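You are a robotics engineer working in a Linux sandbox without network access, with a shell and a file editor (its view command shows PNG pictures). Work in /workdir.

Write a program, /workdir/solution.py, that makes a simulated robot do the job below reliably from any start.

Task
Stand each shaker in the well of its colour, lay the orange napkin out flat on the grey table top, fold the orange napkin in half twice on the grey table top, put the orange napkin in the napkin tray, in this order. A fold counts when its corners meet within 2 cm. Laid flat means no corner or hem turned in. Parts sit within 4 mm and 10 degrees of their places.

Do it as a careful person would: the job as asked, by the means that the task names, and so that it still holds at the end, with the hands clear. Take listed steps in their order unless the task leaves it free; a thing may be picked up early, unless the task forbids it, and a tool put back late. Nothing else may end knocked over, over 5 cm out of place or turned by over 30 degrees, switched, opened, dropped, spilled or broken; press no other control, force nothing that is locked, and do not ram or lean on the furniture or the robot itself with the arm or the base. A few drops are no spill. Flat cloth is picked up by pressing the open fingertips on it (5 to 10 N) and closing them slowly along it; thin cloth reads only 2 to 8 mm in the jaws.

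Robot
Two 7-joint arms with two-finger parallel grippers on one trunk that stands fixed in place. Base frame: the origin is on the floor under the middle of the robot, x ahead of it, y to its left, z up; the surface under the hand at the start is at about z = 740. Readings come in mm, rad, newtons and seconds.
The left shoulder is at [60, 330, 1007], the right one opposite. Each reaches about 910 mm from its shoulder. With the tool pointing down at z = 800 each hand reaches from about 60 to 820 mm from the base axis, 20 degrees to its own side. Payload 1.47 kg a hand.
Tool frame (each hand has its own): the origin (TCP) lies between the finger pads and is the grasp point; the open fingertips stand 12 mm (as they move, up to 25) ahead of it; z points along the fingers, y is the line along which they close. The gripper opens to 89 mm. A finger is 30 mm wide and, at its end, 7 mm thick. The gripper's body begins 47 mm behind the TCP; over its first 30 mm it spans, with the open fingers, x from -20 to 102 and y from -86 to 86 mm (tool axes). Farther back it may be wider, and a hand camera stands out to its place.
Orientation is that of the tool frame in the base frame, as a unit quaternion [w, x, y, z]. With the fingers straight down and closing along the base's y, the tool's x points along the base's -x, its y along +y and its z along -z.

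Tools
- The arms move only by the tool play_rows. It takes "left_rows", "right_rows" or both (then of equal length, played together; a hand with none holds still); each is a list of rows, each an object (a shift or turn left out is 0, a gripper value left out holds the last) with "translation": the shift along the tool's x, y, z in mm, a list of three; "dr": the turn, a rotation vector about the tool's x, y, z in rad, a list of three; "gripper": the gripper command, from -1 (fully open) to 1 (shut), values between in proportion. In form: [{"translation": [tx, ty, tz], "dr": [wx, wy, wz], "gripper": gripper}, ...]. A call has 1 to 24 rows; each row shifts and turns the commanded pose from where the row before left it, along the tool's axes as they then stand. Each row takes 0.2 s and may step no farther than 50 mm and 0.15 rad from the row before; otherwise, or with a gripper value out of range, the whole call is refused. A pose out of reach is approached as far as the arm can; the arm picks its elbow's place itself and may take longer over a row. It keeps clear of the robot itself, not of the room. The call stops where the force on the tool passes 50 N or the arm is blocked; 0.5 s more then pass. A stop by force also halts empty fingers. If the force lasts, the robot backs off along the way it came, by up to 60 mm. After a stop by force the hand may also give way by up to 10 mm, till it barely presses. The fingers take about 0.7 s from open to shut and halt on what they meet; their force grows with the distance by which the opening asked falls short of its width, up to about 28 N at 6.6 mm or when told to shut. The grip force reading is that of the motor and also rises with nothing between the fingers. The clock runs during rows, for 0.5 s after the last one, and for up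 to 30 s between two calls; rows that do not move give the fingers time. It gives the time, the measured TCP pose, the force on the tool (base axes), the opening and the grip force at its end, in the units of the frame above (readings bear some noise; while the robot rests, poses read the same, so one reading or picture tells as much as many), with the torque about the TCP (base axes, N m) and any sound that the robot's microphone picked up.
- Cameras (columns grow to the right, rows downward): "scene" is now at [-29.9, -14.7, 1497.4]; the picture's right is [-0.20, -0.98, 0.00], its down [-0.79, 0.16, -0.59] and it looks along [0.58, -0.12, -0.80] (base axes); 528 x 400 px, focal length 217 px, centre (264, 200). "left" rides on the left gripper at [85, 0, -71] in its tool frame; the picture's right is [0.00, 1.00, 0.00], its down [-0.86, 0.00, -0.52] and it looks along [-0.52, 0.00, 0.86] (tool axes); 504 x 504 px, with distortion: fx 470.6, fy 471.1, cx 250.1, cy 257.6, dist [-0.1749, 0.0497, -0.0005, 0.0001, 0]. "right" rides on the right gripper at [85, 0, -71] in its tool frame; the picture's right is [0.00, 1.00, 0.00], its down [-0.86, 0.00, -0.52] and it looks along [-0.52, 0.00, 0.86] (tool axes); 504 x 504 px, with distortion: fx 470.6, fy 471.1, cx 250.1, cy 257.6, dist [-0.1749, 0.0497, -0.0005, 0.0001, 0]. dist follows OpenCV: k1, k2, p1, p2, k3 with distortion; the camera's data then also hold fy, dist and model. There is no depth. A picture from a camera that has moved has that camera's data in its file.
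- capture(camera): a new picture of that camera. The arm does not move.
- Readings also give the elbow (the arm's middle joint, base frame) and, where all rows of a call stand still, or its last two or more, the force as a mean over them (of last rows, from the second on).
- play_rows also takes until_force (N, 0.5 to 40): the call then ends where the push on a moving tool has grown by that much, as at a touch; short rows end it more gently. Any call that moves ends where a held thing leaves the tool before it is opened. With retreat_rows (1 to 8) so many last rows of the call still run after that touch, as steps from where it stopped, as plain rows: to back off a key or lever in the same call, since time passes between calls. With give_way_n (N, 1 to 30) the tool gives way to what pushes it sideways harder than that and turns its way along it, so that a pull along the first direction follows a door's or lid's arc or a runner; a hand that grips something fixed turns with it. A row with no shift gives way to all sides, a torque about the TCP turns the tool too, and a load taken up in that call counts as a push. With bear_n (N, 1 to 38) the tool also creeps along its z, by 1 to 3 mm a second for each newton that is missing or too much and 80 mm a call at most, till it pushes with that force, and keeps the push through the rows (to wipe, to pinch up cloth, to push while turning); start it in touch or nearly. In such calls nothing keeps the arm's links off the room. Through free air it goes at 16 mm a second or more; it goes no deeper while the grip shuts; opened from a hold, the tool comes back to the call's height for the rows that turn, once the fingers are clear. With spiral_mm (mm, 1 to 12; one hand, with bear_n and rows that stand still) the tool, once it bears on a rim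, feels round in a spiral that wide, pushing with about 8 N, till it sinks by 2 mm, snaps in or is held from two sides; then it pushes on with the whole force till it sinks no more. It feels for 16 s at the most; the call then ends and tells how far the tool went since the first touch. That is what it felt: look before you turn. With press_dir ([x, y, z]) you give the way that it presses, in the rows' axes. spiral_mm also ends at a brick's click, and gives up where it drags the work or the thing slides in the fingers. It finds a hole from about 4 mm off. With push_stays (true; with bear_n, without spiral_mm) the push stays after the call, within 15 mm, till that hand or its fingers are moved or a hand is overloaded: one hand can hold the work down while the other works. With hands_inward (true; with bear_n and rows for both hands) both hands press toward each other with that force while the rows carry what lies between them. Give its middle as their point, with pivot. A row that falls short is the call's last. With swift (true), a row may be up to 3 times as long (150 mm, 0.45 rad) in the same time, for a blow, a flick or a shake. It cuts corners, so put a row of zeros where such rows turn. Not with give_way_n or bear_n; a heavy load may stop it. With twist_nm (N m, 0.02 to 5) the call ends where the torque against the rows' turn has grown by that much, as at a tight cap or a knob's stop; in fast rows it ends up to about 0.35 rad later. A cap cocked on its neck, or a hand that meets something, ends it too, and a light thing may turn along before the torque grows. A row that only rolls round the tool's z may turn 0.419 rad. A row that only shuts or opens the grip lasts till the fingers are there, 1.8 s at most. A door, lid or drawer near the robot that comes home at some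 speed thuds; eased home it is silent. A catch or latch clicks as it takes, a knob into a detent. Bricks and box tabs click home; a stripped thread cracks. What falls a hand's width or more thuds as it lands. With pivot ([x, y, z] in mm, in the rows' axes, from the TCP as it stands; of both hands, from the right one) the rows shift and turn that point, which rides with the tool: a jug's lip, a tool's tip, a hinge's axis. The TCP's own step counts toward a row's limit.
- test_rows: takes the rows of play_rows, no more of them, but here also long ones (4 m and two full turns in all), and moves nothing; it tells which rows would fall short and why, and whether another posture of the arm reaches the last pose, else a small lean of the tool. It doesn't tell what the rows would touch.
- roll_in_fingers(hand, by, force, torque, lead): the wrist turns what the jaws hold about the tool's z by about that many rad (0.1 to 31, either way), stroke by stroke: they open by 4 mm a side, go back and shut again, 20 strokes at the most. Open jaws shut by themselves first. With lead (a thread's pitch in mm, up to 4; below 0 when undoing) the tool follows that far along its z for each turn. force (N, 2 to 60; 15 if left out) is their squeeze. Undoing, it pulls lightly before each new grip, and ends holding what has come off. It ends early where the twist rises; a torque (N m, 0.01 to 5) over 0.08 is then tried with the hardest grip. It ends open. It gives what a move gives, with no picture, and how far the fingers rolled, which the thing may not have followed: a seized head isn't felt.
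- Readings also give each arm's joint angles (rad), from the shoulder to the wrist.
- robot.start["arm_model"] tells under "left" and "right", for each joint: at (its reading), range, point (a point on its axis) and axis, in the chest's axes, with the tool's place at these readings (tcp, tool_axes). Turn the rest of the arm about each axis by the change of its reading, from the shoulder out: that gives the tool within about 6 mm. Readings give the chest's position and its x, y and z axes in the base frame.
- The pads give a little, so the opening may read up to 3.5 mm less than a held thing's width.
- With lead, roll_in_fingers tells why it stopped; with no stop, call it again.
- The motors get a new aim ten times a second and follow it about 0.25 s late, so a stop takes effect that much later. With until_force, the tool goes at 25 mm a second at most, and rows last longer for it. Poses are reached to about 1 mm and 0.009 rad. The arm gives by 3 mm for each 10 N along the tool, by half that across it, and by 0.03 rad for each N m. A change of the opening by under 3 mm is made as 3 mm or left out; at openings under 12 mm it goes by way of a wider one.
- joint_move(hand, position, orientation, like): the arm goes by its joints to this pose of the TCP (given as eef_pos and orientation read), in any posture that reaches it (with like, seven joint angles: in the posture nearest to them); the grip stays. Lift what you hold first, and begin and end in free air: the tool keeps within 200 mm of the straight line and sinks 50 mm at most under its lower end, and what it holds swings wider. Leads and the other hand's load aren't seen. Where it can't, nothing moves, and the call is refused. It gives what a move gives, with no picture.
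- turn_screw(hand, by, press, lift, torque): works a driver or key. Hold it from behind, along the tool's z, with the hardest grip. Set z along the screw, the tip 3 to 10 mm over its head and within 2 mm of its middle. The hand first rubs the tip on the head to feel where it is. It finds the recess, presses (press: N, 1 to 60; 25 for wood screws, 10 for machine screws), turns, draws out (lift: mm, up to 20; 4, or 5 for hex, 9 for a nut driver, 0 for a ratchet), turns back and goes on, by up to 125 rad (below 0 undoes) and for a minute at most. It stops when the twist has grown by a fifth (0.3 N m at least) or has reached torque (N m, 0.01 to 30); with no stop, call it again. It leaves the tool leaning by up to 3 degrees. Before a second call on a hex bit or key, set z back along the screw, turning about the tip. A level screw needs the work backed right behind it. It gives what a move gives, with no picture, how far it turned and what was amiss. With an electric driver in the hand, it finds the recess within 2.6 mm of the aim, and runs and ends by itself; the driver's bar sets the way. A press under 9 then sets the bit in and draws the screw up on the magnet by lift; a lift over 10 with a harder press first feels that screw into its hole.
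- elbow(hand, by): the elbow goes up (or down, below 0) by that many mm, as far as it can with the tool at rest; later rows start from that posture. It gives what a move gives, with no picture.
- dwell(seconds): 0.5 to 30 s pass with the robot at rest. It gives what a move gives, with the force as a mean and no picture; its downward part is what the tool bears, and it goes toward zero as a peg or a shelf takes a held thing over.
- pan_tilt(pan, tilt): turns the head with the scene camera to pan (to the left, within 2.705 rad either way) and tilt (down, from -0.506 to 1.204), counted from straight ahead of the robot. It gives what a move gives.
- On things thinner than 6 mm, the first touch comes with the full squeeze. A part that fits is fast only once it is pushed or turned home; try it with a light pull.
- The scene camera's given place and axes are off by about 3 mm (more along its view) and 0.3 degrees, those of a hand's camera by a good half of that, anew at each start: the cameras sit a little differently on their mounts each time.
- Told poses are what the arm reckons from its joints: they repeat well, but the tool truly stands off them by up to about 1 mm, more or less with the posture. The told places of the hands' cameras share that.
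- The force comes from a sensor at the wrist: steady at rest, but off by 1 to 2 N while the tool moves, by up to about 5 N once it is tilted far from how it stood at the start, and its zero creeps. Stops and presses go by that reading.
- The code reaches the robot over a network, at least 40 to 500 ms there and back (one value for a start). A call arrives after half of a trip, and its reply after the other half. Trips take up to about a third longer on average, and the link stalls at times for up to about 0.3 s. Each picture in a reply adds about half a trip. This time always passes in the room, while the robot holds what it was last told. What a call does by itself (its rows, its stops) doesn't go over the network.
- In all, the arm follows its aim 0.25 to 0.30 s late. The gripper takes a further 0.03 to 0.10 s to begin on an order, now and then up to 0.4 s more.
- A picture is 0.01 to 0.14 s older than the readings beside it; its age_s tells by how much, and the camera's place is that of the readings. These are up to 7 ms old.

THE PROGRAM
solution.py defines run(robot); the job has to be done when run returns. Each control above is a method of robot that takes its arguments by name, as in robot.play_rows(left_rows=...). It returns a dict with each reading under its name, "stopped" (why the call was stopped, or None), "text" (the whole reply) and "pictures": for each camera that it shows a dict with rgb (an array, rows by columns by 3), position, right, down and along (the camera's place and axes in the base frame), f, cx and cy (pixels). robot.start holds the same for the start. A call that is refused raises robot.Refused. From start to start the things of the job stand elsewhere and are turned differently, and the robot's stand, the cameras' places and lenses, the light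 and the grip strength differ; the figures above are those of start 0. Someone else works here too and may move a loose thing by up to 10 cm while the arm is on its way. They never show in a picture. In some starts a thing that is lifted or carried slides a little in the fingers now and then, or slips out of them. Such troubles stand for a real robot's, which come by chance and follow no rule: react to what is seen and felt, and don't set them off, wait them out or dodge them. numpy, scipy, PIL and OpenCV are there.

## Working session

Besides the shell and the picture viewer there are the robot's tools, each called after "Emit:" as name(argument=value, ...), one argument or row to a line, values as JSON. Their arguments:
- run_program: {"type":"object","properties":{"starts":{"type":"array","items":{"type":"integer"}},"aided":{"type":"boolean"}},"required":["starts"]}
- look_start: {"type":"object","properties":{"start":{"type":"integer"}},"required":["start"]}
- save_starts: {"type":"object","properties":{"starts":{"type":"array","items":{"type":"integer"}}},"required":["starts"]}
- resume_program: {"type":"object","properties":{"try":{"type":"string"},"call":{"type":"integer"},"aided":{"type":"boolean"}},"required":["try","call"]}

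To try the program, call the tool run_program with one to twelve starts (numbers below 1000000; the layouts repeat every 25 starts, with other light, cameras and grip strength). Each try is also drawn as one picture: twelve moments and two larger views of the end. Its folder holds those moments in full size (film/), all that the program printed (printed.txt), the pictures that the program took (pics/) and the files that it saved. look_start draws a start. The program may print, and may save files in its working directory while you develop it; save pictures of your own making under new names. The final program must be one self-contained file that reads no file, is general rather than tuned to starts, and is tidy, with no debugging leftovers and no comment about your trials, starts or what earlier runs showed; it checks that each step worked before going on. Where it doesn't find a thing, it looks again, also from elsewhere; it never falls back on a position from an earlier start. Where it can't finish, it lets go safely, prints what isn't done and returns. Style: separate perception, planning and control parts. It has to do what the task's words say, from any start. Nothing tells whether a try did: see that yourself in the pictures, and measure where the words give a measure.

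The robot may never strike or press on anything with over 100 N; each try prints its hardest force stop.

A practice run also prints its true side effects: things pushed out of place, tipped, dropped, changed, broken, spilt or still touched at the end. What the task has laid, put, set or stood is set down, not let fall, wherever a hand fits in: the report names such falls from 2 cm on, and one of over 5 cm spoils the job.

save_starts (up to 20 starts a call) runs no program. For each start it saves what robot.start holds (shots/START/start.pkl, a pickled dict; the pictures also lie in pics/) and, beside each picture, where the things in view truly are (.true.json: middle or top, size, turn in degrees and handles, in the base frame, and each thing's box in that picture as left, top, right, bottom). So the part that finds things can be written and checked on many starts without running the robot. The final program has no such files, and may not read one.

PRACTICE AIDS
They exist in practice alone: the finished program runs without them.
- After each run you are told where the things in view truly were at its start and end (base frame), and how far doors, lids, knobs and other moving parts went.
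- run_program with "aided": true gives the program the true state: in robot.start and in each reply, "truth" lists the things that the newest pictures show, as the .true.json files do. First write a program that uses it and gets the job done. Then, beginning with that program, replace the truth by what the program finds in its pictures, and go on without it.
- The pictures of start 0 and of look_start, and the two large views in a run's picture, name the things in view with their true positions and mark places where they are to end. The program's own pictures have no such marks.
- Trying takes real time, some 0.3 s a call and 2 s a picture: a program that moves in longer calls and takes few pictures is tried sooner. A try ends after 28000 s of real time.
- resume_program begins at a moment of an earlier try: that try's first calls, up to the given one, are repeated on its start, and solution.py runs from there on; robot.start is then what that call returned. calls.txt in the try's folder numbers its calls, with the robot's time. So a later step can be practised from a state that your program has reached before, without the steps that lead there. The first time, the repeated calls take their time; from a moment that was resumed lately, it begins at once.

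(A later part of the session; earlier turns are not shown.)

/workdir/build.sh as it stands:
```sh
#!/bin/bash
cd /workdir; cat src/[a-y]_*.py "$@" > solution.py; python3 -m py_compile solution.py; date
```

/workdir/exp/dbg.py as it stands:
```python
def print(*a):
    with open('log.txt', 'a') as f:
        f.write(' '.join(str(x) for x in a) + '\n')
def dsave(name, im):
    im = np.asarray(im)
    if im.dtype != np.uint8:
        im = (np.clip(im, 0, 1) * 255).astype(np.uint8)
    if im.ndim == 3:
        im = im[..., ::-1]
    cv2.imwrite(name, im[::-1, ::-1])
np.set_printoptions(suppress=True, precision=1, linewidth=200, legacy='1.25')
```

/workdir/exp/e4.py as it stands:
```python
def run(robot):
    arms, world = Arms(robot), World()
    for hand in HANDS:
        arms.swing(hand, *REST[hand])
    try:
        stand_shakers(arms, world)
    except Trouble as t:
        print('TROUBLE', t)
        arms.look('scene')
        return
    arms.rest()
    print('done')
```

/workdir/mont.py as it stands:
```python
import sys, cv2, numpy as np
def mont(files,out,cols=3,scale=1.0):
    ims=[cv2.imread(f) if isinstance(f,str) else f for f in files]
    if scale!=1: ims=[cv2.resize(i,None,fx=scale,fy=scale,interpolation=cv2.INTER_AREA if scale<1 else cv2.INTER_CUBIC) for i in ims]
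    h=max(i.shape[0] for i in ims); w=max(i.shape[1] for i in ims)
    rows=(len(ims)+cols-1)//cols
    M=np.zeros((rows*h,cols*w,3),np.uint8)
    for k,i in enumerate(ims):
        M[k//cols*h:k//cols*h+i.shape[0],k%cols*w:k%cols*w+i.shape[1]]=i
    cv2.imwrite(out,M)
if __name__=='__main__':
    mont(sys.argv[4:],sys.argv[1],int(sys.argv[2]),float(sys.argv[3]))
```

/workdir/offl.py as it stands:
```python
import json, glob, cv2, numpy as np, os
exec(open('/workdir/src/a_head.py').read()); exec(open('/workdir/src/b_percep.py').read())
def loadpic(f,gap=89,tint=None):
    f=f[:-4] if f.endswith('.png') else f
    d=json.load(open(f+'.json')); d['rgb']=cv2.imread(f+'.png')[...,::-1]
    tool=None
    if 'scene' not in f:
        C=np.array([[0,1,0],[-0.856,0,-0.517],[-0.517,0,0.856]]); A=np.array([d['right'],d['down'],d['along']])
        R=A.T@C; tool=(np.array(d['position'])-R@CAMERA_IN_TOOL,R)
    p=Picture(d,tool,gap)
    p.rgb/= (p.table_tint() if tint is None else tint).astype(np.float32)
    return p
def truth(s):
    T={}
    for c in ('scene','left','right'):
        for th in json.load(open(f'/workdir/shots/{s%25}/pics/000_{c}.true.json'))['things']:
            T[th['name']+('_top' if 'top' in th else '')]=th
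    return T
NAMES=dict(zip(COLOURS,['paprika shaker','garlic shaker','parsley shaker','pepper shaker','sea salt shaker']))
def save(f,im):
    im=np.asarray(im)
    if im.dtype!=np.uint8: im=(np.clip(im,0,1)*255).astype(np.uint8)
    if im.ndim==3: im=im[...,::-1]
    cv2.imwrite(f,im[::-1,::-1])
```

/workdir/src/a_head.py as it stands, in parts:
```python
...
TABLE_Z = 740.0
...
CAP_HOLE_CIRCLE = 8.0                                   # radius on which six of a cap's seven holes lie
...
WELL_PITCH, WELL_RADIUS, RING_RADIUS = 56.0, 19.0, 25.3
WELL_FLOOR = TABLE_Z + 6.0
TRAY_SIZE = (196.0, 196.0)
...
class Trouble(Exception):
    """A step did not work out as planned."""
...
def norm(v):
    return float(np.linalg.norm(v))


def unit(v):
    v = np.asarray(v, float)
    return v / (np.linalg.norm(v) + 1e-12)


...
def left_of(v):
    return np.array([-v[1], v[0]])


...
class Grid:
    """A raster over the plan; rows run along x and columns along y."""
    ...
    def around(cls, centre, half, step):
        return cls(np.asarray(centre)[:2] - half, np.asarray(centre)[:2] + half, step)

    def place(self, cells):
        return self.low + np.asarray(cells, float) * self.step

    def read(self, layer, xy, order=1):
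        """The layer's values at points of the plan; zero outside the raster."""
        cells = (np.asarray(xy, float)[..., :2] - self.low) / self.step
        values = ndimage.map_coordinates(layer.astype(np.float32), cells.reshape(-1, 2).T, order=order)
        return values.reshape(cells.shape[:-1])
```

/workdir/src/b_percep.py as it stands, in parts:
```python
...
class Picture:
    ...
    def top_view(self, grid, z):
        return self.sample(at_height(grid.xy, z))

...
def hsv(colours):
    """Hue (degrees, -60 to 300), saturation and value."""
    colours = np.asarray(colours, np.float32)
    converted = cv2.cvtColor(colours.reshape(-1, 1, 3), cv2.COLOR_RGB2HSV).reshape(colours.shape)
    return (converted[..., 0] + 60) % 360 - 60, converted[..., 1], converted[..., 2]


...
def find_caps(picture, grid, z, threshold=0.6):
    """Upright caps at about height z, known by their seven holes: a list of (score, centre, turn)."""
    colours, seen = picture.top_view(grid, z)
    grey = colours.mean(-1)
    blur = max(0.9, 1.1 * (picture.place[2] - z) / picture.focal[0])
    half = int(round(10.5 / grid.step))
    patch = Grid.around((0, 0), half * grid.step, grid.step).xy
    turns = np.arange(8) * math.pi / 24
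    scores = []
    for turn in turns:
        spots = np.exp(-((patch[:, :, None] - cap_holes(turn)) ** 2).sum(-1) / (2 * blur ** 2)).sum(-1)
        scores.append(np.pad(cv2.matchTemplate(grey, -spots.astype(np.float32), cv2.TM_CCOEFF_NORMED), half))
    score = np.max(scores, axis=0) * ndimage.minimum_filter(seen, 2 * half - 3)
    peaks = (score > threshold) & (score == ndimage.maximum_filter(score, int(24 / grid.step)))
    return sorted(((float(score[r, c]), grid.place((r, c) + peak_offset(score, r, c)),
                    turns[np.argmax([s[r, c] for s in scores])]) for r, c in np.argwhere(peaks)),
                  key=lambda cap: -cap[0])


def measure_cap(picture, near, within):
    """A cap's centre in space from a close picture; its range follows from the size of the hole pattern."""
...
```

Emit:
run_program(
  starts=[0,4,9],
)

```text
start 0: the program ran to its end; ended at 30 s after 17 calls; force stops 0; side effects: cruet sea salt is still touched; picture: runs/009_start0/film.png
truly, at the start (base frame, mm): cruet stand middle [794.0, -65.0, 751.0], turned -49.0 degrees; paprika shaker middle [384.0, -34.0, 772.0], turned -34.0 degrees; garlic shaker middle [606.0, -70.0, 772.0], turned 76.0 degrees; parsley shaker middle [505.0, -33.0, 772.0], turned -74.0 degrees; pepper shaker middle [609.0, -213.0, 772.0], turned 83.0 degrees; sea salt shaker middle [479.0, -123.0, 772.0], turned 113.0 degrees; orange napkin middle [325.0, -372.0, 754.0], its own corners [[277.0, -294.0, 741.0], [265.0, -444.0, 743.0], [395.0, -493.0, 741.0], [396.0, -248.0, 741.0]], 44% lying open; grey table top top [580.0, 175.0, 740.0], turned 90.0 degrees; napkin tray top [590.0, -370.0, 745.0], turned -90.0 degrees; teal t-shirt middle [491.0, 310.0, 742.0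], its own corners (two of the hem, then the upper outer ends) [[259.0, 144.0, 742.0], [259.0, 477.0, 742.0], [606.0, 563.0, 743.0], [606.0, 58.0, 743.0]], the middle of its top edge [694.0, 310.0, 742.0], 100% lying open; napkin tray middle [590.0, -370.0, 752.0], turned -90.0 degrees
truly, at the end (base frame, mm): cruet stand middle [794.0, -65.0, 751.0], turned -49.0 degrees; paprika shaker middle [384.0, -34.0, 772.0], turned -34.0 degrees; garlic shaker middle [606.0, -70.0, 772.0], turned 76.0 degrees; parsley shaker middle [505.0, -33.0, 772.0], turned -74.0 degrees; pepper shaker middle [609.0, -213.0, 772.0], turned 83.0 degrees; sea salt shaker middle [479.0, -123.0, 772.0], turned 113.0 degrees; orange napkin middle [325.0, -372.0, 754.0], its own corners [[277.0, -294.0, 741.0], [265.0, -444.0, 743.0], [395.0, -493.0, 741.0], [396.0, -248.0, 741.0]], 44% lying open; grey table top top [580.0, 175.0, 740.0], turned 90.0 degrees; napkin tray middle [590.0, -370.0, 752.0], turned -90.0 degrees; teal t-shirt middle [491.0, 310.0, 742.0], its own corners (two of the hem, then the upper outer ends) [[259.0, 144.0, 742.0], [259.0, 477.0, 742.0], [606.0, 563.0, 743.0], [606.0, 58.0, 743.0]], the middle of its top edge [694.0, 310.0, 742.0], 100% lying open

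start 4: the program ran to its end; ended at 30 s after 17 calls; force stops 0; side effects: cruet paprika is still touched; picture: runs/009_start4/film.png
truly, at the start (base frame, mm): cruet stand middle [767.0, -34.0, 751.0], turned -141.0 degrees; paprika shaker middle [447.0, -149.0, 772.0], turned 135.0 degrees; garlic shaker middle [537.0, 18.0, 772.0], turned 117.0 degrees; parsley shaker middle [599.0, 4.0, 772.0], turned -92.0 degrees; pepper shaker middle [730.0, -185.0, 772.0], turned -109.0 degrees; sea salt shaker middle [504.0, -79.0, 772.0], turned 24.0 degrees; orange napkin middle [334.0, -374.0, 755.0], its own corners [[297.0, -309.0, 741.0], [283.0, -445.0, 742.0], [393.0, -457.0, 741.0], [381.0, -258.0, 741.0]], 37% lying open; grey table top top [580.0, 175.0, 740.0], turned 90.0 degrees; napkin tray top [590.0, -370.0, 745.0], turned -90.0 degrees; napkin tray middle [590.0, -370.0, 752.0], turned -90.0 degrees
truly, at the end (base frame, mm): cruet stand middle [767.0, -34.0, 751.0], turned -141.0 degrees; paprika shaker middle [448.0, -148.0, 772.0], turned 135.0 degrees; pepper shaker middle [730.0, -185.0, 772.0], turned -109.0 degrees; sea salt shaker middle [504.0, -79.0, 772.0], turned 24.0 degrees; orange napkin middle [334.0, -374.0, 755.0], its own corners [[297.0, -309.0, 741.0], [283.0, -445.0, 742.0], [393.0, -457.0, 741.0], [381.0, -258.0, 741.0]], 37% lying open; grey table top top [580.0, 175.0, 740.0], turned 90.0 degrees; napkin tray top [590.0, -370.0, 745.0], turned -90.0 degrees; napkin tray middle [590.0, -370.0, 752.0], turned -90.0 degrees

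start 9: the program ran to its end; ended at 61 s after 32 calls; force stops 0; side effects: none; picture: runs/009_start9/film.png
truly, at the start (base frame, mm): cruet stand middle [649.0, -193.0, 751.0], turned -6.0 degrees; paprika shaker middle [706.0, -105.0, 772.0], turned -100.0 degrees; garlic shaker middle [508.0, -56.0, 772.0], turned 15.0 degrees; parsley shaker middle [557.0, 16.0, 772.0], turned -12.0 degrees; pepper shaker middle [802.0, -61.0, 772.0], turned 115.0 degrees; sea salt shaker middle [625.0, 29.0, 772.0], turned 90.0 degrees; orange napkin middle [382.0, -374.0, 754.0], its own corners [[335.0, -281.0, 741.0], [318.0, -434.0, 744.0], [413.0, -469.0, 741.0], [411.0, -260.0, 741.0]], 37% lying open; grey table top top [580.0, 175.0, 740.0], turned 90.0 degrees; napkin tray top [630.0, -361.0, 745.0], turned -88.0 degrees; napkin tray middle [630.0, -361.0, 752.0], turned -88.0 degrees; teal t-shirt middle [491.0, 310.0, 742.0], its own corners (two of the hem, then the upper outer ends) [[259.0, 144.0, 742.0], [259.0, 477.0, 742.0], [606.0, 563.0, 743.0], [606.0, 58.0, 743.0]], the middle of its top edge [694.0, 310.0, 742.0], 100% lying open; thumb nut middle [535.0, -715.0, 748.0], turned 90.0 degrees; thumb nut middle [595.0, -715.0, 748.0], turned 90.0 degrees
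truly, at the end (base frame, mm): cruet stand middle [649.0, -193.0, 751.0], turned -6.0 degrees; paprika shaker middle [706.0, -105.0, 772.0], turned -100.0 degrees; garlic shaker middle [508.0, -56.0, 772.0], turned 15.0 degrees; parsley shaker middle [557.0, 16.0, 772.0], turned -12.0 degrees; pepper shaker middle [760.0, -30.0, 758.0], turned 53.0 degrees; sea salt shaker middle [761.0, -206.0, 780.0], turned 67.0 degrees; orange napkin middle [382.0, -374.0, 754.0], its own corners [[335.0, -281.0, 741.0], [318.0, -434.0, 744.0], [413.0, -469.0, 741.0], [411.0, -260.0, 741.0]], 37% lying open; grey table top top [580.0, 175.0, 740.0], turned 90.0 degrees; napkin tray top [630.0, -361.0, 745.0], turned -88.0 degrees; napkin tray middle [630.0, -361.0, 752.0], turned -88.0 degrees; teal t-shirt middle [491.0, 310.0, 742.0], its own corners (two of the hem, then the upper outer ends) [[259.0, 144.0, 742.0], [259.0, 477.0, 742.0], [606.0, 563.0, 743.0], [606.0, 58.0, 743.0]], the middle of its top edge [694.0, 310.0, 742.0], 100% lying open
```

```bash
cd /workdir; ls runs/009_start0; for s in 0 4 9; do cat $(find runs/009_start$s -name log.txt) | cut -c1-200 | grep -v -E 'way|^\{|carry None'; done
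```

```text
calls.txt
film
film.png
log.txt
pics
printed.txt
solution.py
blue Transfer(cost=0.9194623411561607, hand='right', tilt=0.6632251157578453, pick_yaw=0.46153593477323895, place_yaw=0.21756298344070496) 12.7
DBG look blue right [0.3 0. ] 0.7400768399238586
DBG grasp 36.0 None
TROUBLE the blue shaker is not in the fingers
red Transfer(cost=1.9857733007358642, hand='left', tilt=0.9075712110370514, pick_yaw=-0.7154009595549451, place_yaw=-0.3518139036715557) 13.5
DBG look red left [ 1.6 -0.1] 0.7888641357421875
DBG grasp 35.6 None
TROUBLE the red shaker is not in the fingers
blue Transfer(cost=0.18277045187202515, hand='right', tilt=0.3490658503988659, pick_yaw=0.5698334417062176, place_yaw=0.1784312401664274) 15.3
DBG look blue right [ 1.4 -0.6] 0.7848738431930542
DBG grasp 35.3 [-1.   1.  -0.6]
DBG well [-0.2 -0.4] [ 1.2 -1.5 61. ]
DBG seat [ 0.  -0.1  1.9] [-0.5 -0.2  0.1]
black Transfer(cost=0.4112366839159524, hand='right', tilt=0.5235987755982988, pick_yaw=0.34855013315855327, place_yaw=0.20218162960597724) 45.8
DBG look black right [-0.2  0.8] 0.7371434569358826
DBG grasp 35.5 [ 0.1  1.5 -0.4]
DBG carry stopped in row 5 (right hand): the held thing left the tool; the commanded pose is now the measured one
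TROUBLE the black shaker has left the fingers
```

```bash
cd /workdir; python3 - <<'E'
from offl import *
from mont import mont
out=[]
for s,near in ((0,(479,-123,804)),(4,(448,-149,804))):
    f=[f for f in sorted(glob.glob(f'runs/009_start{s}/pics/*.png')) if 'scene' not in f][-1]
    p=loadpic(f,35.6,np.ones(3)); g=Grid.around(near,22,0.15); v,seen=p.top_view(g,804); v[~seen]*=[1,.5,.5]
    out.append((v[::-1,::-1,::-1]*255).astype(np.uint8))
    p.clear[:]=1; print(find_caps(p,Grid.around(near,22,0.5),804,0.3))
fs=sorted(glob.glob(f'runs/009_start9/pics/*.png'))
out+=[cv2.resize(cv2.imread(f),None,fx=.7,fy=.7) for f in fs[-5:]]
mont(out,'r.png',4,1)
E
tail -n 12 runs/009_start9/calls.txt
```

```text
[(0.4495237469673157, array([ 477.73581278, -122.40974251]), np.float64(0.916297857297023))]
[(0.6524249315261841, array([ 451.53155836, -149.84410477]), np.float64(0.2617993877991494))]
21 43.0 s play_rows
22 44.3 s play_rows
23 45.8 s play_rows
24 48.1 s play_rows
25 48.5 s capture
26 50.6 s play_rows
27 54.6 s play_rows
28 56.5 s play_rows
29 56.9 s capture
30 59.2 s play_rows
31 59.6 s capture
32 60.2 s capture
```

View /workdir/r.png

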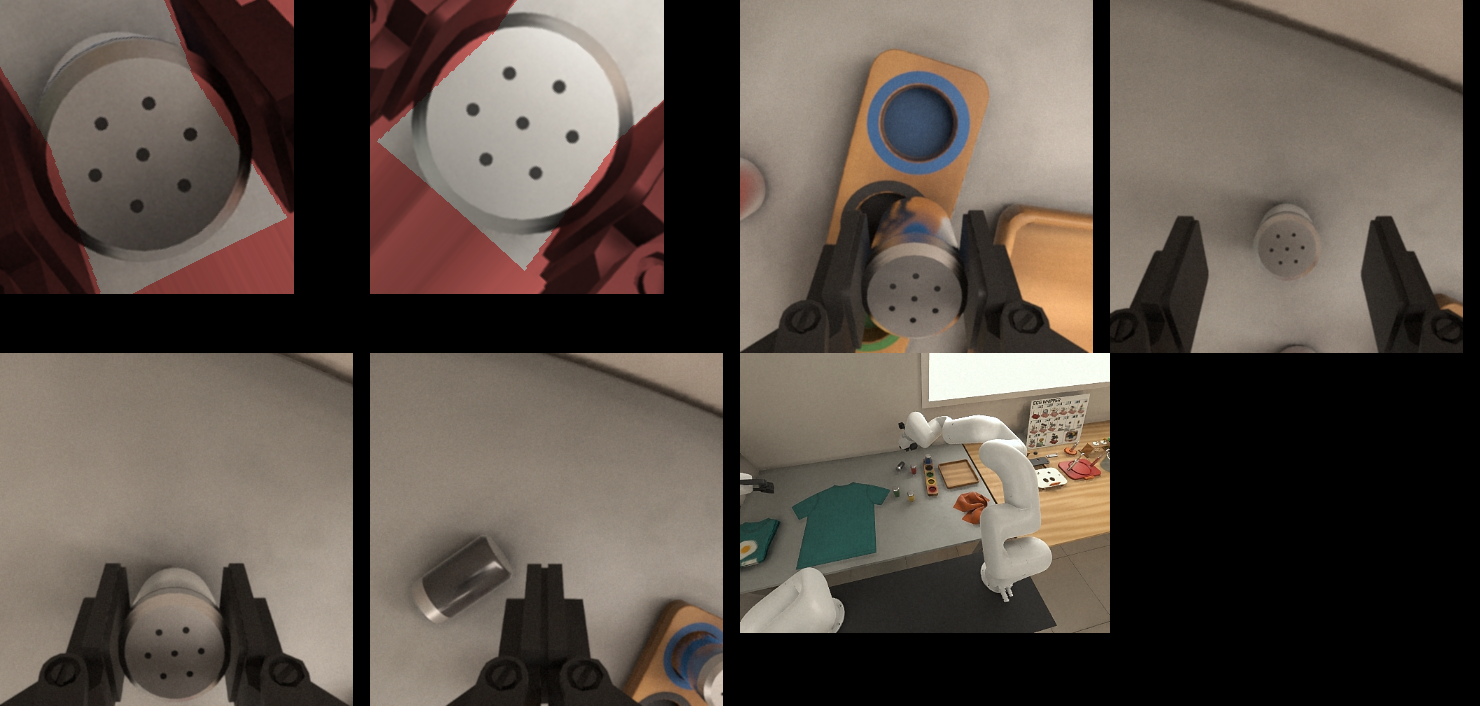

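```bash
cd /workdir; python3 - <<'E'
s=open('src/b_percep.py').read()
s=s.replace('''    grey = colours.mean(-1)
    blur = max(0.9, 1.1 * (picture.place[2] - z) / picture.focal[0])
''','''    blur = max(0.9, 1.1 * (picture.place[2] - z) / picture.focal[0])
    grey = np.log(colours.mean(-1) + 0.05)
    grey -= cv2.GaussianBlur(grey, (0, 0), 3.0 / grid.step)
''').replace('''    score = np.max(scores, axis=0) * ndimage.minimum_filter(seen, 2 * half - 3)
''','''    score = np.max(scores, axis=0) * (ndimage.distance_transform_edt(seen) * grid.step > CAP_HOLE_CIRCLE + 1)
''').replace('half = int(round(10.5 / grid.step))','half = int(round(9.8 / grid.step))')
open('src/b_percep.py','w').write(s)
E
sed -i 's/^WELL_FLOOR = TABLE_Z + 6.0/WELL_FLOOR = TABLE_Z + 8.0/' src/a_head.py
python3 t1.py | grep '   (' ; python3 - <<'E'
from offl import *
for s,near in ((0,(479,-123,804)),(4,(448,-149,804))):
    f=[f for f in sorted(glob.glob(f'runs/009_start{s}/pics/*.png')) if 'scene' not in f][-1]
    p=loadpic(f,35.6,np.ones(3))
    print(find_caps(p,Grid.around(near,22,0.5),804,0.3), measure_cap(p,np.array(near),10))
E
./build.sh exp/dbg.py exp/e4.py
```

```text
   (0.89 2.0)   (0.84 1.5)   (0.82 1.8)   (0.47 444.5)   (0.95 2.3)   (0.92 2.4)   (0.90 3.3)   (0.87 3.4)   (0.45 34.6)   (0.89 2.0)   (0.89 2.1)   (0.47 297.9)
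   (0.90 1.6)   (0.85 2.3)   (0.49 134.6)   (0.84 4.8)   (0.83 4.8)   (0.74 5.4)   (0.46 233.4)   (0.88 4.4)   (0.84 3.4)   (0.48 259.7)
   (0.91 1.1)   (0.89 1.1)   (0.88 1.0)   (0.51 207.5)   (0.47 394.9)   (0.47 200.3)   (0.46 316.8)   (0.46 192.4)   (0.45 289.8)   (0.96 1.1)   (0.90 1.4)   (0.87 1.6)   (0.84 1.6)   (0.50 195.4)   (0.47 185.1)   (0.47 34.9)   (0.46 134.6)   (0.94 0.5)   (0.91 0.4)   (0.48 431.7)   (0.47 328.1)   (0.46 239.0)   (0.95 1.4)   (0.87 2.0)   (0.83 1.6)   (0.46 338.7)   (0.45 152.9)
   (0.85 2.2)   (0.83 1.9)   (0.75 1.9)   (0.72 2.3)   (0.50 202.0)   (0.47 98.6)   (0.93 0.6)   (0.79 0.9)   (0.79 1.0)   (0.83 2.6)   (0.81 3.1)   (0.59 8.8)   (0.50 357.8)   (0.47 436.5)   (0.48 448.8)
   (0.90 2.0)   (0.88 1.9)   (0.84 2.8)   (0.80 1.6)   (0.45 179.6)   (0.87 1.0)   (0.87 1.2)   (0.47 443.3)   (0.92 2.6)   (0.88 3.9)   (0.81 2.3)   (0.75 2.3)   (0.67 10.9)   (0.89 1.3)   (0.89 0.7)   (0.88 1.0)
   (0.82 2.9)   (0.87 2.5)   (0.86 2.2)   (0.81 1.3)   (0.45 125.1)   (0.46 419.1)   (0.45 384.1)   (0.85 2.8)   (0.85 2.2)   (0.84 3.4)   (0.84 3.6)   (0.79 3.2)   (0.48 45.9)
   (0.84 3.7)   (0.84 4.0)   (0.83 3.8)   (0.81 3.2)   (0.77 3.8)   (0.47 303.7)   (0.46 331.6)   (0.86 0.9)   (0.52 113.4)   (0.50 394.2)   (0.45 367.7)   (0.86 3.5)   (0.84 3.7)   (0.83 2.9)   (0.82 4.2)   (0.79 4.1)   (0.45 78.7)   (0.89 1.5)
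   (0.88 4.5)   (0.87 5.2)   (0.87 4.4)   (0.81 3.7)   (0.81 5.5)   (0.46 220.0)   (0.89 1.8)   (0.46 296.1)   (0.45 353.3)   (0.88 3.0)   (0.86 3.2)   (0.80 4.1)   (0.55 6.3)   (0.47 8.9)
[(0.7381401062011719, array([ 477.79718189, -122.37556219]), np.float64(0.916297857297023))] [ 477.19790458 -122.70709922  801.01887949]
[(0.7891175746917725, array([ 451.5470491 , -149.86811672]), np.float64(0.2617993877991494))] [ 451.60313551 -149.90391664  800.38887145]
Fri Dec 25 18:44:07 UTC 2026
```

Emit:
run_program(
  starts=[0,2,4],
)

```text
start 0: the program ran to its end; ended at 112 s after 66 calls; force stops 0; side effects: cruet garlic is still touched; picture: runs/010_start0/film.png
truly, at the start (base frame, mm): cruet stand middle [794.0, -65.0, 751.0], turned -49.0 degrees; paprika shaker middle [384.0, -34.0, 772.0], turned -34.0 degrees; garlic shaker middle [606.0, -70.0, 772.0], turned 76.0 degrees; parsley shaker middle [505.0, -33.0, 772.0], turned -74.0 degrees; pepper shaker middle [609.0, -213.0, 772.0], turned 83.0 degrees; sea salt shaker middle [479.0, -123.0, 772.0], turned 113.0 degrees; orange napkin middle [325.0, -372.0, 754.0], its own corners [[277.0, -294.0, 741.0], [265.0, -444.0, 743.0], [395.0, -493.0, 741.0], [396.0, -248.0, 741.0]], 44% lying open; grey table top top [580.0, 175.0, 740.0], turned 90.0 degrees; napkin tray top [590.0, -370.0, 745.0], turned -90.0 degrees; teal t-shirt middle [491.0, 310.0, 742.0], its own corners (two of the hem, then the upper outer ends) [[259.0, 144.0, 742.0], [259.0, 477.0, 742.0], [606.0, 563.0, 743.0], [606.0, 58.0, 743.0]], the middle of its top edge [694.0, 310.0, 742.0], 100% lying open; napkin tray middle [590.0, -370.0, 752.0], turned -90.0 degrees
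truly, at the end (base frame, mm): cruet stand middle [797.0, -56.0, 751.0], turned -50.0 degrees; paprika shaker middle [384.0, -34.0, 772.0], turned -34.0 degrees; garlic shaker middle [716.0, 8.0, 805.0], turned 75.0 degrees; parsley shaker middle [797.0, -55.0, 780.0], turned -72.0 degrees; pepper shaker middle [833.0, -99.0, 780.0], turned 34.0 degrees; sea salt shaker middle [869.0, -143.0, 780.0], turned 96.0 degrees; orange napkin middle [325.0, -372.0, 754.0], its own corners [[277.0, -294.0, 741.0], [265.0, -444.0, 743.0], [395.0, -493.0, 741.0], [396.0, -248.0, 741.0]], 44% lying open; grey table top top [580.0, 175.0, 740.0], turned 90.0 degrees; napkin tray top [590.0, -370.0, 745.0], turned -90.0 degrees; teal t-shirt middle [491.0, 310.0, 742.0], its own corners (two of the hem, then the upper outer ends) [[259.0, 144.0, 742.0], [259.0, 477.0, 742.0], [606.0, 563.0, 743.0], [606.0, 58.0, 743.0]], the middle of its top edge [694.0, 310.0, 742.0], 100% lying open; napkin tray middle [590.0, -370.0, 752.0], turned -90.0 degrees

start 2: the program ran to its end; ended at 156 s after 87 calls; force stops 0; side effects: none; picture: runs/010_start2/film.png
truly, at the start (base frame, mm): cruet stand middle [673.0, -102.0, 751.0], turned -91.0 degrees; paprika shaker middle [475.0, 7.0, 772.0], turned -10.0 degrees; garlic shaker middle [466.0, -67.0, 772.0], turned 72.0 degrees; parsley shaker middle [473.0, -139.0, 772.0], turned -88.0 degrees; pepper shaker middle [772.0, -175.0, 772.0], turned 21.0 degrees; sea salt shaker middle [578.0, -206.0, 772.0], turned -91.0 degrees; orange napkin middle [344.0, -351.0, 756.0], its own corners [[287.0, -282.0, 742.0], [277.0, -430.0, 743.0], [402.0, -436.0, 741.0], [391.0, -257.0, 741.0]], 36% lying open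; grey table top top [580.0, 175.0, 740.0], turned 90.0 degrees; napkin tray top [590.0, -370.0, 745.0], turned -90.0 degrees; napkin tray middle [590.0, -370.0, 752.0], turned -90.0 degrees; teal t-shirt middle [491.0, 310.0, 742.0], its own corners (two of the hem, then the upper outer ends) [[259.0, 144.0, 742.0], [259.0, 477.0, 742.0], [606.0, 563.0, 743.0], [606.0, 58.0, 743.0]], the middle of its top edge [694.0, 310.0, 742.0], 100% lying open
truly, at the end (base frame, mm): cruet stand middle [673.0, -102.0, 751.0], turned -91.0 degrees; paprika shaker middle [675.0, 10.0, 780.0], turned 11.0 degrees; garlic shaker middle [674.0, -47.0, 780.0], turned 94.0 degrees; parsley shaker middle [673.0, -103.0, 780.0], turned -43.0 degrees; pepper shaker middle [673.0, -158.0, 780.0], turned 75.0 degrees; sea salt shaker middle [671.0, -214.0, 780.0], turned -34.0 degrees; orange napkin middle [344.0, -351.0, 756.0], its own corners [[287.0, -282.0, 742.0], [277.0, -430.0, 743.0], [402.0, -436.0, 741.0], [391.0, -257.0, 741.0]], 36% lying open; grey table top top [580.0, 175.0, 740.0], turned 90.0 degrees; napkin tray top [590.0, -370.0, 745.0], turned -90.0 degrees; teal t-shirt middle [491.0, 310.0, 742.0], its own corners (two of the hem, then the upper outer ends) [[259.0, 144.0, 742.0], [259.0, 477.0, 742.0], [606.0, 563.0, 743.0], [606.0, 58.0, 743.0]], the middle of its top edge [694.0, 310.0, 742.0], 100% lying open; napkin tray middle [590.0, -370.0, 752.0], turned -90.0 degrees

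start 4: the program ran to its end; ended at 148 s after 86 calls; force stops 0; side effects: none; picture: runs/010_start4/film.png
truly, at the start (base frame, mm): cruet stand middle [767.0, -34.0, 751.0], turned -141.0 degrees; paprika shaker middle [447.0, -149.0, 772.0], turned 135.0 degrees; garlic shaker middle [537.0, 18.0, 772.0], turned 117.0 degrees; parsley shaker middle [599.0, 4.0, 772.0], turned -92.0 degrees; pepper shaker middle [730.0, -185.0, 772.0], turned -109.0 degrees; sea salt shaker middle [504.0, -79.0, 772.0], turned 24.0 degrees; orange napkin middle [334.0, -374.0, 755.0], its own corners [[297.0, -309.0, 741.0], [283.0, -445.0, 742.0], [393.0, -457.0, 741.0], [381.0, -258.0, 741.0]], 37% lying open; grey table top top [580.0, 175.0, 740.0], turned 90.0 degrees; napkin tray top [590.0, -370.0, 745.0], turned -90.0 degrees; napkin tray middle [590.0, -370.0, 752.0], turned -90.0 degrees
truly, at the end (base frame, mm): cruet stand middle [767.0, -34.0, 751.0], turned -141.0 degrees; paprika shaker middle [855.0, 36.0, 780.0], turned 155.0 degrees; garlic shaker middle [811.0, 1.0, 780.0], turned 124.0 degrees; parsley shaker middle [768.0, -33.0, 780.0], turned -101.0 degrees; pepper shaker middle [724.0, -69.0, 780.0], turned -101.0 degrees; sea salt shaker middle [680.0, -104.0, 780.0], turned 11.0 degrees; orange napkin middle [334.0, -374.0, 755.0], its own corners [[297.0, -309.0, 741.0], [283.0, -445.0, 742.0], [393.0, -457.0, 741.0], [381.0, -258.0, 741.0]], 37% lying open; grey table top top [580.0, 175.0, 740.0], turned 90.0 degrees; napkin tray top [590.0, -370.0, 745.0], turned -90.0 degrees; teal t-shirt middle [491.0, 310.0, 742.0], its own corners (two of the hem, then the upper outer ends) [[259.0, 144.0, 742.0], [259.0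, 477.0, 742.0], [606.0, 563.0, 743.0], [606.0, 58.0, 743.0]], the middle of its top edge [694.0, 310.0, 742.0], 100% lying open; napkin tray middle [590.0, -370.0, 752.0], turned -90.0 degrees
```

```bash
cd /workdir; for s in 0 2 4; do cat runs/010_start$s/log.txt | cut -c1-200 | grep -v -E 'way|^\{|carry None|DBG look' | sed -E 's/([0-9]\.[0-9]{2})[0-9]+/\1/g'; done
```

```text
blue Transfer(cost=0.92, hand='right', tilt=0.78, pick_yaw=0.46, place_yaw=0.21) 12.1
DBG grasp 35.6 [-1.1 -0.5 -2.8]
DBG well [-3.2  1.5] [ 0.9  0.5 57.6]
DBG seat [ 0.4 -0.4  0.3] [0.2 0.  0.1]
black Transfer(cost=2.86, hand='right', tilt=0.90, pick_yaw=0.21, place_yaw=-0.59) 41.5
DBG grasp 35.6 [ 0.6 -0.2 -2.6]
DBG well [-3.   2.1] [-0.3  1.5 57.2]
DBG seat [-0.2  0.2 -0.8] [-0.4 -0.1  0.4]
green Transfer(cost=1.54, hand='left', tilt=0.78, pick_yaw=-0.68, place_yaw=-0.66) 63.2
DBG grasp 35.2 [ 0.1 -0.9  2.3]
DBG well [-2.1 -0.5] [ 0.1  0.9 56.9]
DBG seat [-0.1 -0.2  4. ] [-0.1 -0.1  0.5]
DBG spiral [ 3.5 10.3  3.9] [-0.5 -3.1  7.3] t: 97.2
left_eef_pos: [797.1, -54.9, 808.8]
left_orientation: [0.12, 0.87, -0.29, 0.36]
left_contact_force: [-0.5, -3.1, 7.3]
left_mean force: [-0.51, -1.31, 6.95]
left_wrist_torque: [-0.04, -0.01, 0.0]
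left_finger_gap: 35.2
left_grasp_force: 27.7
left_joint angles: [0.25, 1.17, 0.33, 1.09, 
yellow Transfer(cost=0.89, hand='left', tilt=0.52, pick_yaw=-0.63, place_yaw=-0.64) 100.7
DBG grasp 36.0 [-0.5 -0.8  2.4]
TROUBLE the yellow well is not where it was
red Transfer(cost=0.19, hand='left', tilt=0.34, pick_yaw=-0.83, place_yaw=-0.47) 13.6
DBG grasp 35.6 [-0.5  0.7 -1.6]
DBG well [-2.6 -3. ] [ 0.8 -0.2 56.7]
DBG seat [ 0.1 -0.4 -0.1] [0.4 0.  0. ]
yellow Transfer(cost=0.62, hand='right', tilt=0.34, pick_yaw=0.92, place_yaw=1.31) 44.8
DBG grasp 36.0 [-0.9  1.5  1.9]
DBG well [-2.6 -2. ] [ 2.9 -1.5 58.1]
DBG seat [-0.4  1.  11.3] [-0.8 -0.5 -0.6]
DBG spiral [-2.  -0.9  0.4] [-1.  -0.1  0.9] t: 73.1
left_eef_pos: [363.2, 398.3, 1125.5]
left_orientation: [-0.00, 0.96, 0.00, 0.27]
left_contact_force: [0.2, 0.0, -0.2]
left_mean force: [0.2, -0.03, -0.21]
left_wrist_torque: [-0.01, 0.02, 0.0]
left_finger_gap: 88.8
left_grasp_force: 0.2
left_joint angles: [-0.65, -1.02, 0.17, 2.51, 0
green Transfer(cost=0.56, hand='right', tilt=0.34, pick_yaw=0.44, place_yaw=1.23) 75.9
DBG grasp 36.0 [0.5 1.6 2.2]
DBG well [-1.6 -2.5] [ 1.3 -2.  57.5]
DBG seat [-0.1 -0.1  0.1] [-0.4 -0.4 -0.6]
black Transfer(cost=0.71, hand='right', tilt=0.34, pick_yaw=0.21, place_yaw=1.15) 101.3
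DBG grasp 35.6 [1.  1.2 3.1]
DBG well [-1.  -2.2] [ 1.3 -1.5 57.2]
DBG seat [ 0.6  0.  -0.9] [-0.5 -0.1  0.1]
blue Transfer(cost=0.73, hand='right', tilt=0.34, pick_yaw=0.24, place_yaw=1.24) 127.3
DBG grasp 35.6 [0.6 1.2 2.3]
DBG well [-0.4 -2.6] [ 1.4 -1.5 57.7]
DBG seat [-0.1  0.6 -0.6] [-0.1 -0.3 -0.2]
done
red Transfer(cost=1.97, hand='left', tilt=0.90, pick_yaw=-0.71, place_yaw=-0.35) 13.4
DBG grasp 35.6 [-0.1  0.8 -3.5]
DBG well [ 0.7 -1.8] [ 0.9 -0.8 58.4]
DBG seat [ 1.1  0.1 -0.5] [ 0.3 -0.4  1.1]
yellow Transfer(cost=0.88, hand='right', tilt=0.66, pick_yaw=0.27, place_yaw=0.41) 46.2
DBG grasp 35.2 [-0.7 -0.5 -2.4]
DBG well [-1.4 -1.2] [ 0.9  0.6 56.8]
DBG seat [0.3 0.7 0.6] [ 0.3 -0.3 -0.2]
green Transfer(cost=0.36, hand='right', tilt=0.34, pick_yaw=0.55, place_yaw=0.39) 76.0
DBG grasp 35.2 [-0.9 -0.7 -2.6]
DBG well [-2.4 -0.8] [ 1.   0.8 57.9]
DBG seat [-0.2  0.7 -0.5] [ 0.  -0.5 -0.3]
black Transfer(cost=0.18, hand='right', tilt=0.34, pick_yaw=0.21, place_yaw=0.37) 99.8
DBG grasp 35.6 [-1.  -0.3 -2.4]
DBG well [-2.4 -0.8] [ 1.3  0.9 56.6]
DBG seat [-0.   0.5  0.1] [-0.1 -0.2  0. ]
blue Transfer(cost=0.18, hand='right', tilt=0.34, pick_yaw=0.50, place_yaw=0.34) 122.7
DBG grasp 35.6 [-1.2 -1.2 -2.6]
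DBG well [-2.5 -0.4] [ 1.4  1.  56.3]
DBG seat [0.3 0.1 0.2] [ 0.2  0.  -0.4]
done
```

```bash
cd /workdir; cat > src/c_napkin.py <<'E'
# ---- napkin ------------------------------------------------------------------------------------------

@dataclass
class Corner:
    """A sharp tip of the napkin's outline."""
    tip: np.ndarray
    outward: np.ndarray
    angle: float
    quality: float


def orange_mask(colours):
    hue, saturation, value = hsv(colours)
    return (hue > 6) & (hue < 26) & (saturation > 0.42) & (value > 0.06)


class Napkin:
    """The napkin as one picture shows it from above."""

    def __init__(self, picture, grid, z=TABLE_Z + 1.5):
        self.picture, self.grid, self.z = picture, grid, z
        self.colours, self.seen = picture.top_view(grid, z)
        mask = ndimage.binary_closing(orange_mask(self.colours) & self.seen, iterations=1)
        solid = ndimage.binary_opening(mask, iterations=int(5 / grid.step))
        labels, count = ndimage.label(solid)
        if count == 0:
            raise Trouble("the napkin is not in view")
        body = labels == 1 + np.argmax(np.bincount(labels.ravel())[1:])
        self.mask = ndimage.binary_fill_holes(ndimage.binary_dilation(body, iterations=int(16 / grid.step), mask=mask))
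        self.area = self.mask.sum() * grid.step ** 2
        self.centre = grid.xy[self.mask].mean(0)
        self.cut_off = bool((ndimage.binary_dilation(self.mask, iterations=3) & ~self.seen).any())
        self.outline = self._outline()
        self.corners = self._corners()

    def _outline(self):
        """The outline, anticlockwise, with a point every mm."""
        contours, _ = cv2.findContours(self.mask.astype(np.uint8), cv2.RETR_EXTERNAL, cv2.CHAIN_APPROX_NONE)
        points = self.grid.place(max(contours, key=len)[:, 0, ::-1])
        points = ndimage.gaussian_filter1d(points, 1.0, axis=0, mode="wrap")
        if cv2.contourArea(points.astype(np.float32), oriented=True) < 0:
            points = points[::-1]
        lengths = np.concatenate([[0], np.cumsum(np.linalg.norm(np.diff(points, axis=0), axis=1))])
        return np.column_stack([np.interp(np.arange(0, lengths[-1]), lengths, points[:, k]) for k in range(2)])

    def _corners(self):
        """Tips where two straight stretches of the outline meet; a fold is rounded and does not count."""
        points = self.outline
        before, after = np.roll(points, 12, 0) - points, np.roll(points, -12, 0) - points
        opening = (np.arctan2(before[:, 1], before[:, 0]) - np.arctan2(after[:, 1], after[:, 0])) % (2 * math.pi)
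        sharpest = (opening == ndimage.minimum_filter1d(opening, 21, mode="wrap")) & (opening < math.radians(132))
        corners = []
        for index in np.flatnonzero(sharpest):
            legs = [points[(index + sign * np.arange(4, 19)) % len(points)] for sign in (-1, 1)]
            middles = [leg.mean(0) for leg in legs]
            ways = [np.linalg.svd(leg - leg.mean(0))[2][0] for leg in legs]
            ways = [way * np.sign(way @ (middle - points[index])) for way, middle in zip(ways, middles)]
            angle = math.acos(np.clip(ways[0] @ ways[1], -1, 1))
            if not math.radians(40) < angle < math.radians(135):
                continue
            tip = middles[0] + ways[0] * np.linalg.solve(np.column_stack([ways[0], -ways[1]]), middles[1] - middles[0])[0]
            bluntness = norm(tip - points[index]) * math.tan(angle / 2)
            bend = max(np.abs((leg - middle) @ left_of(way)).max() for leg, middle, way in zip(legs, middles, ways))
            quality = math.exp(-((angle - math.pi / 2) / 0.45) ** 2 - (max(bluntness - 1.5, 0) / 1.8) ** 2 - (max(bend - 0.4, 0) / 1.0) ** 2)
            if self.grid.read(ndimage.minimum_filter(self.seen, int(12 / self.grid.step)), tip, order=0):
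                corners.append(Corner(tip, -unit(ways[0] + ways[1]), angle, quality))
        return corners


E
cat >> offl.py <<'E'
exec(open('/workdir/src/c_napkin.py').read())
def draw_napkin(n,true=(),s=1.0):
    im=(np.clip(n.colours,0,1)*255).astype(np.uint8)[::-1,::-1,::-1].copy()
    im=cv2.resize(im,None,fx=s,fy=s)
    def px(p):
        c=(np.array(p[:2])-n.grid.low)/n.grid.step
        return int(round((n.grid.shape[1]-1-c[1])*s)),int(round((n.grid.shape[0]-1-c[0])*s))
    for p in n.outline[::3]: cv2.circle(im,px(p),0,(255,255,0),-1)
    for t in true: cv2.circle(im,px(t),7,(255,0,0),1)
    for c in n.corners:
        cv2.line(im,px(c.tip),px(c.tip+15*c.outward),(0,255,0) if c.quality>.5 else (0,0,255),1)
        cv2.putText(im,'%d/%d'%(c.quality*100,math.degrees(c.angle)),px(c.tip+22*c.outward+[0,18]),0,0.4,(0,0,0),1)
    return im
E
cat > t2.py <<'E'
from offl import *
from mont import mont
out=[]
for r,s in [('007',s) for s in (1,2,3,5,9,12,18,23)]+[('010',0),('010',4)]:
    f=sorted(glob.glob(f'runs/{r}_start{s}/pics/*right.png'))[1]
    T=truth(s)['orange napkin']
    n=Napkin(loadpic(f),Grid.around(T['centre'],170,1.0))
    out.append(draw_napkin(n,T['own_corners'],1.15))
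mont(out,'r.png',5)
E
python3 t2.py
```

```text
(no output)
```

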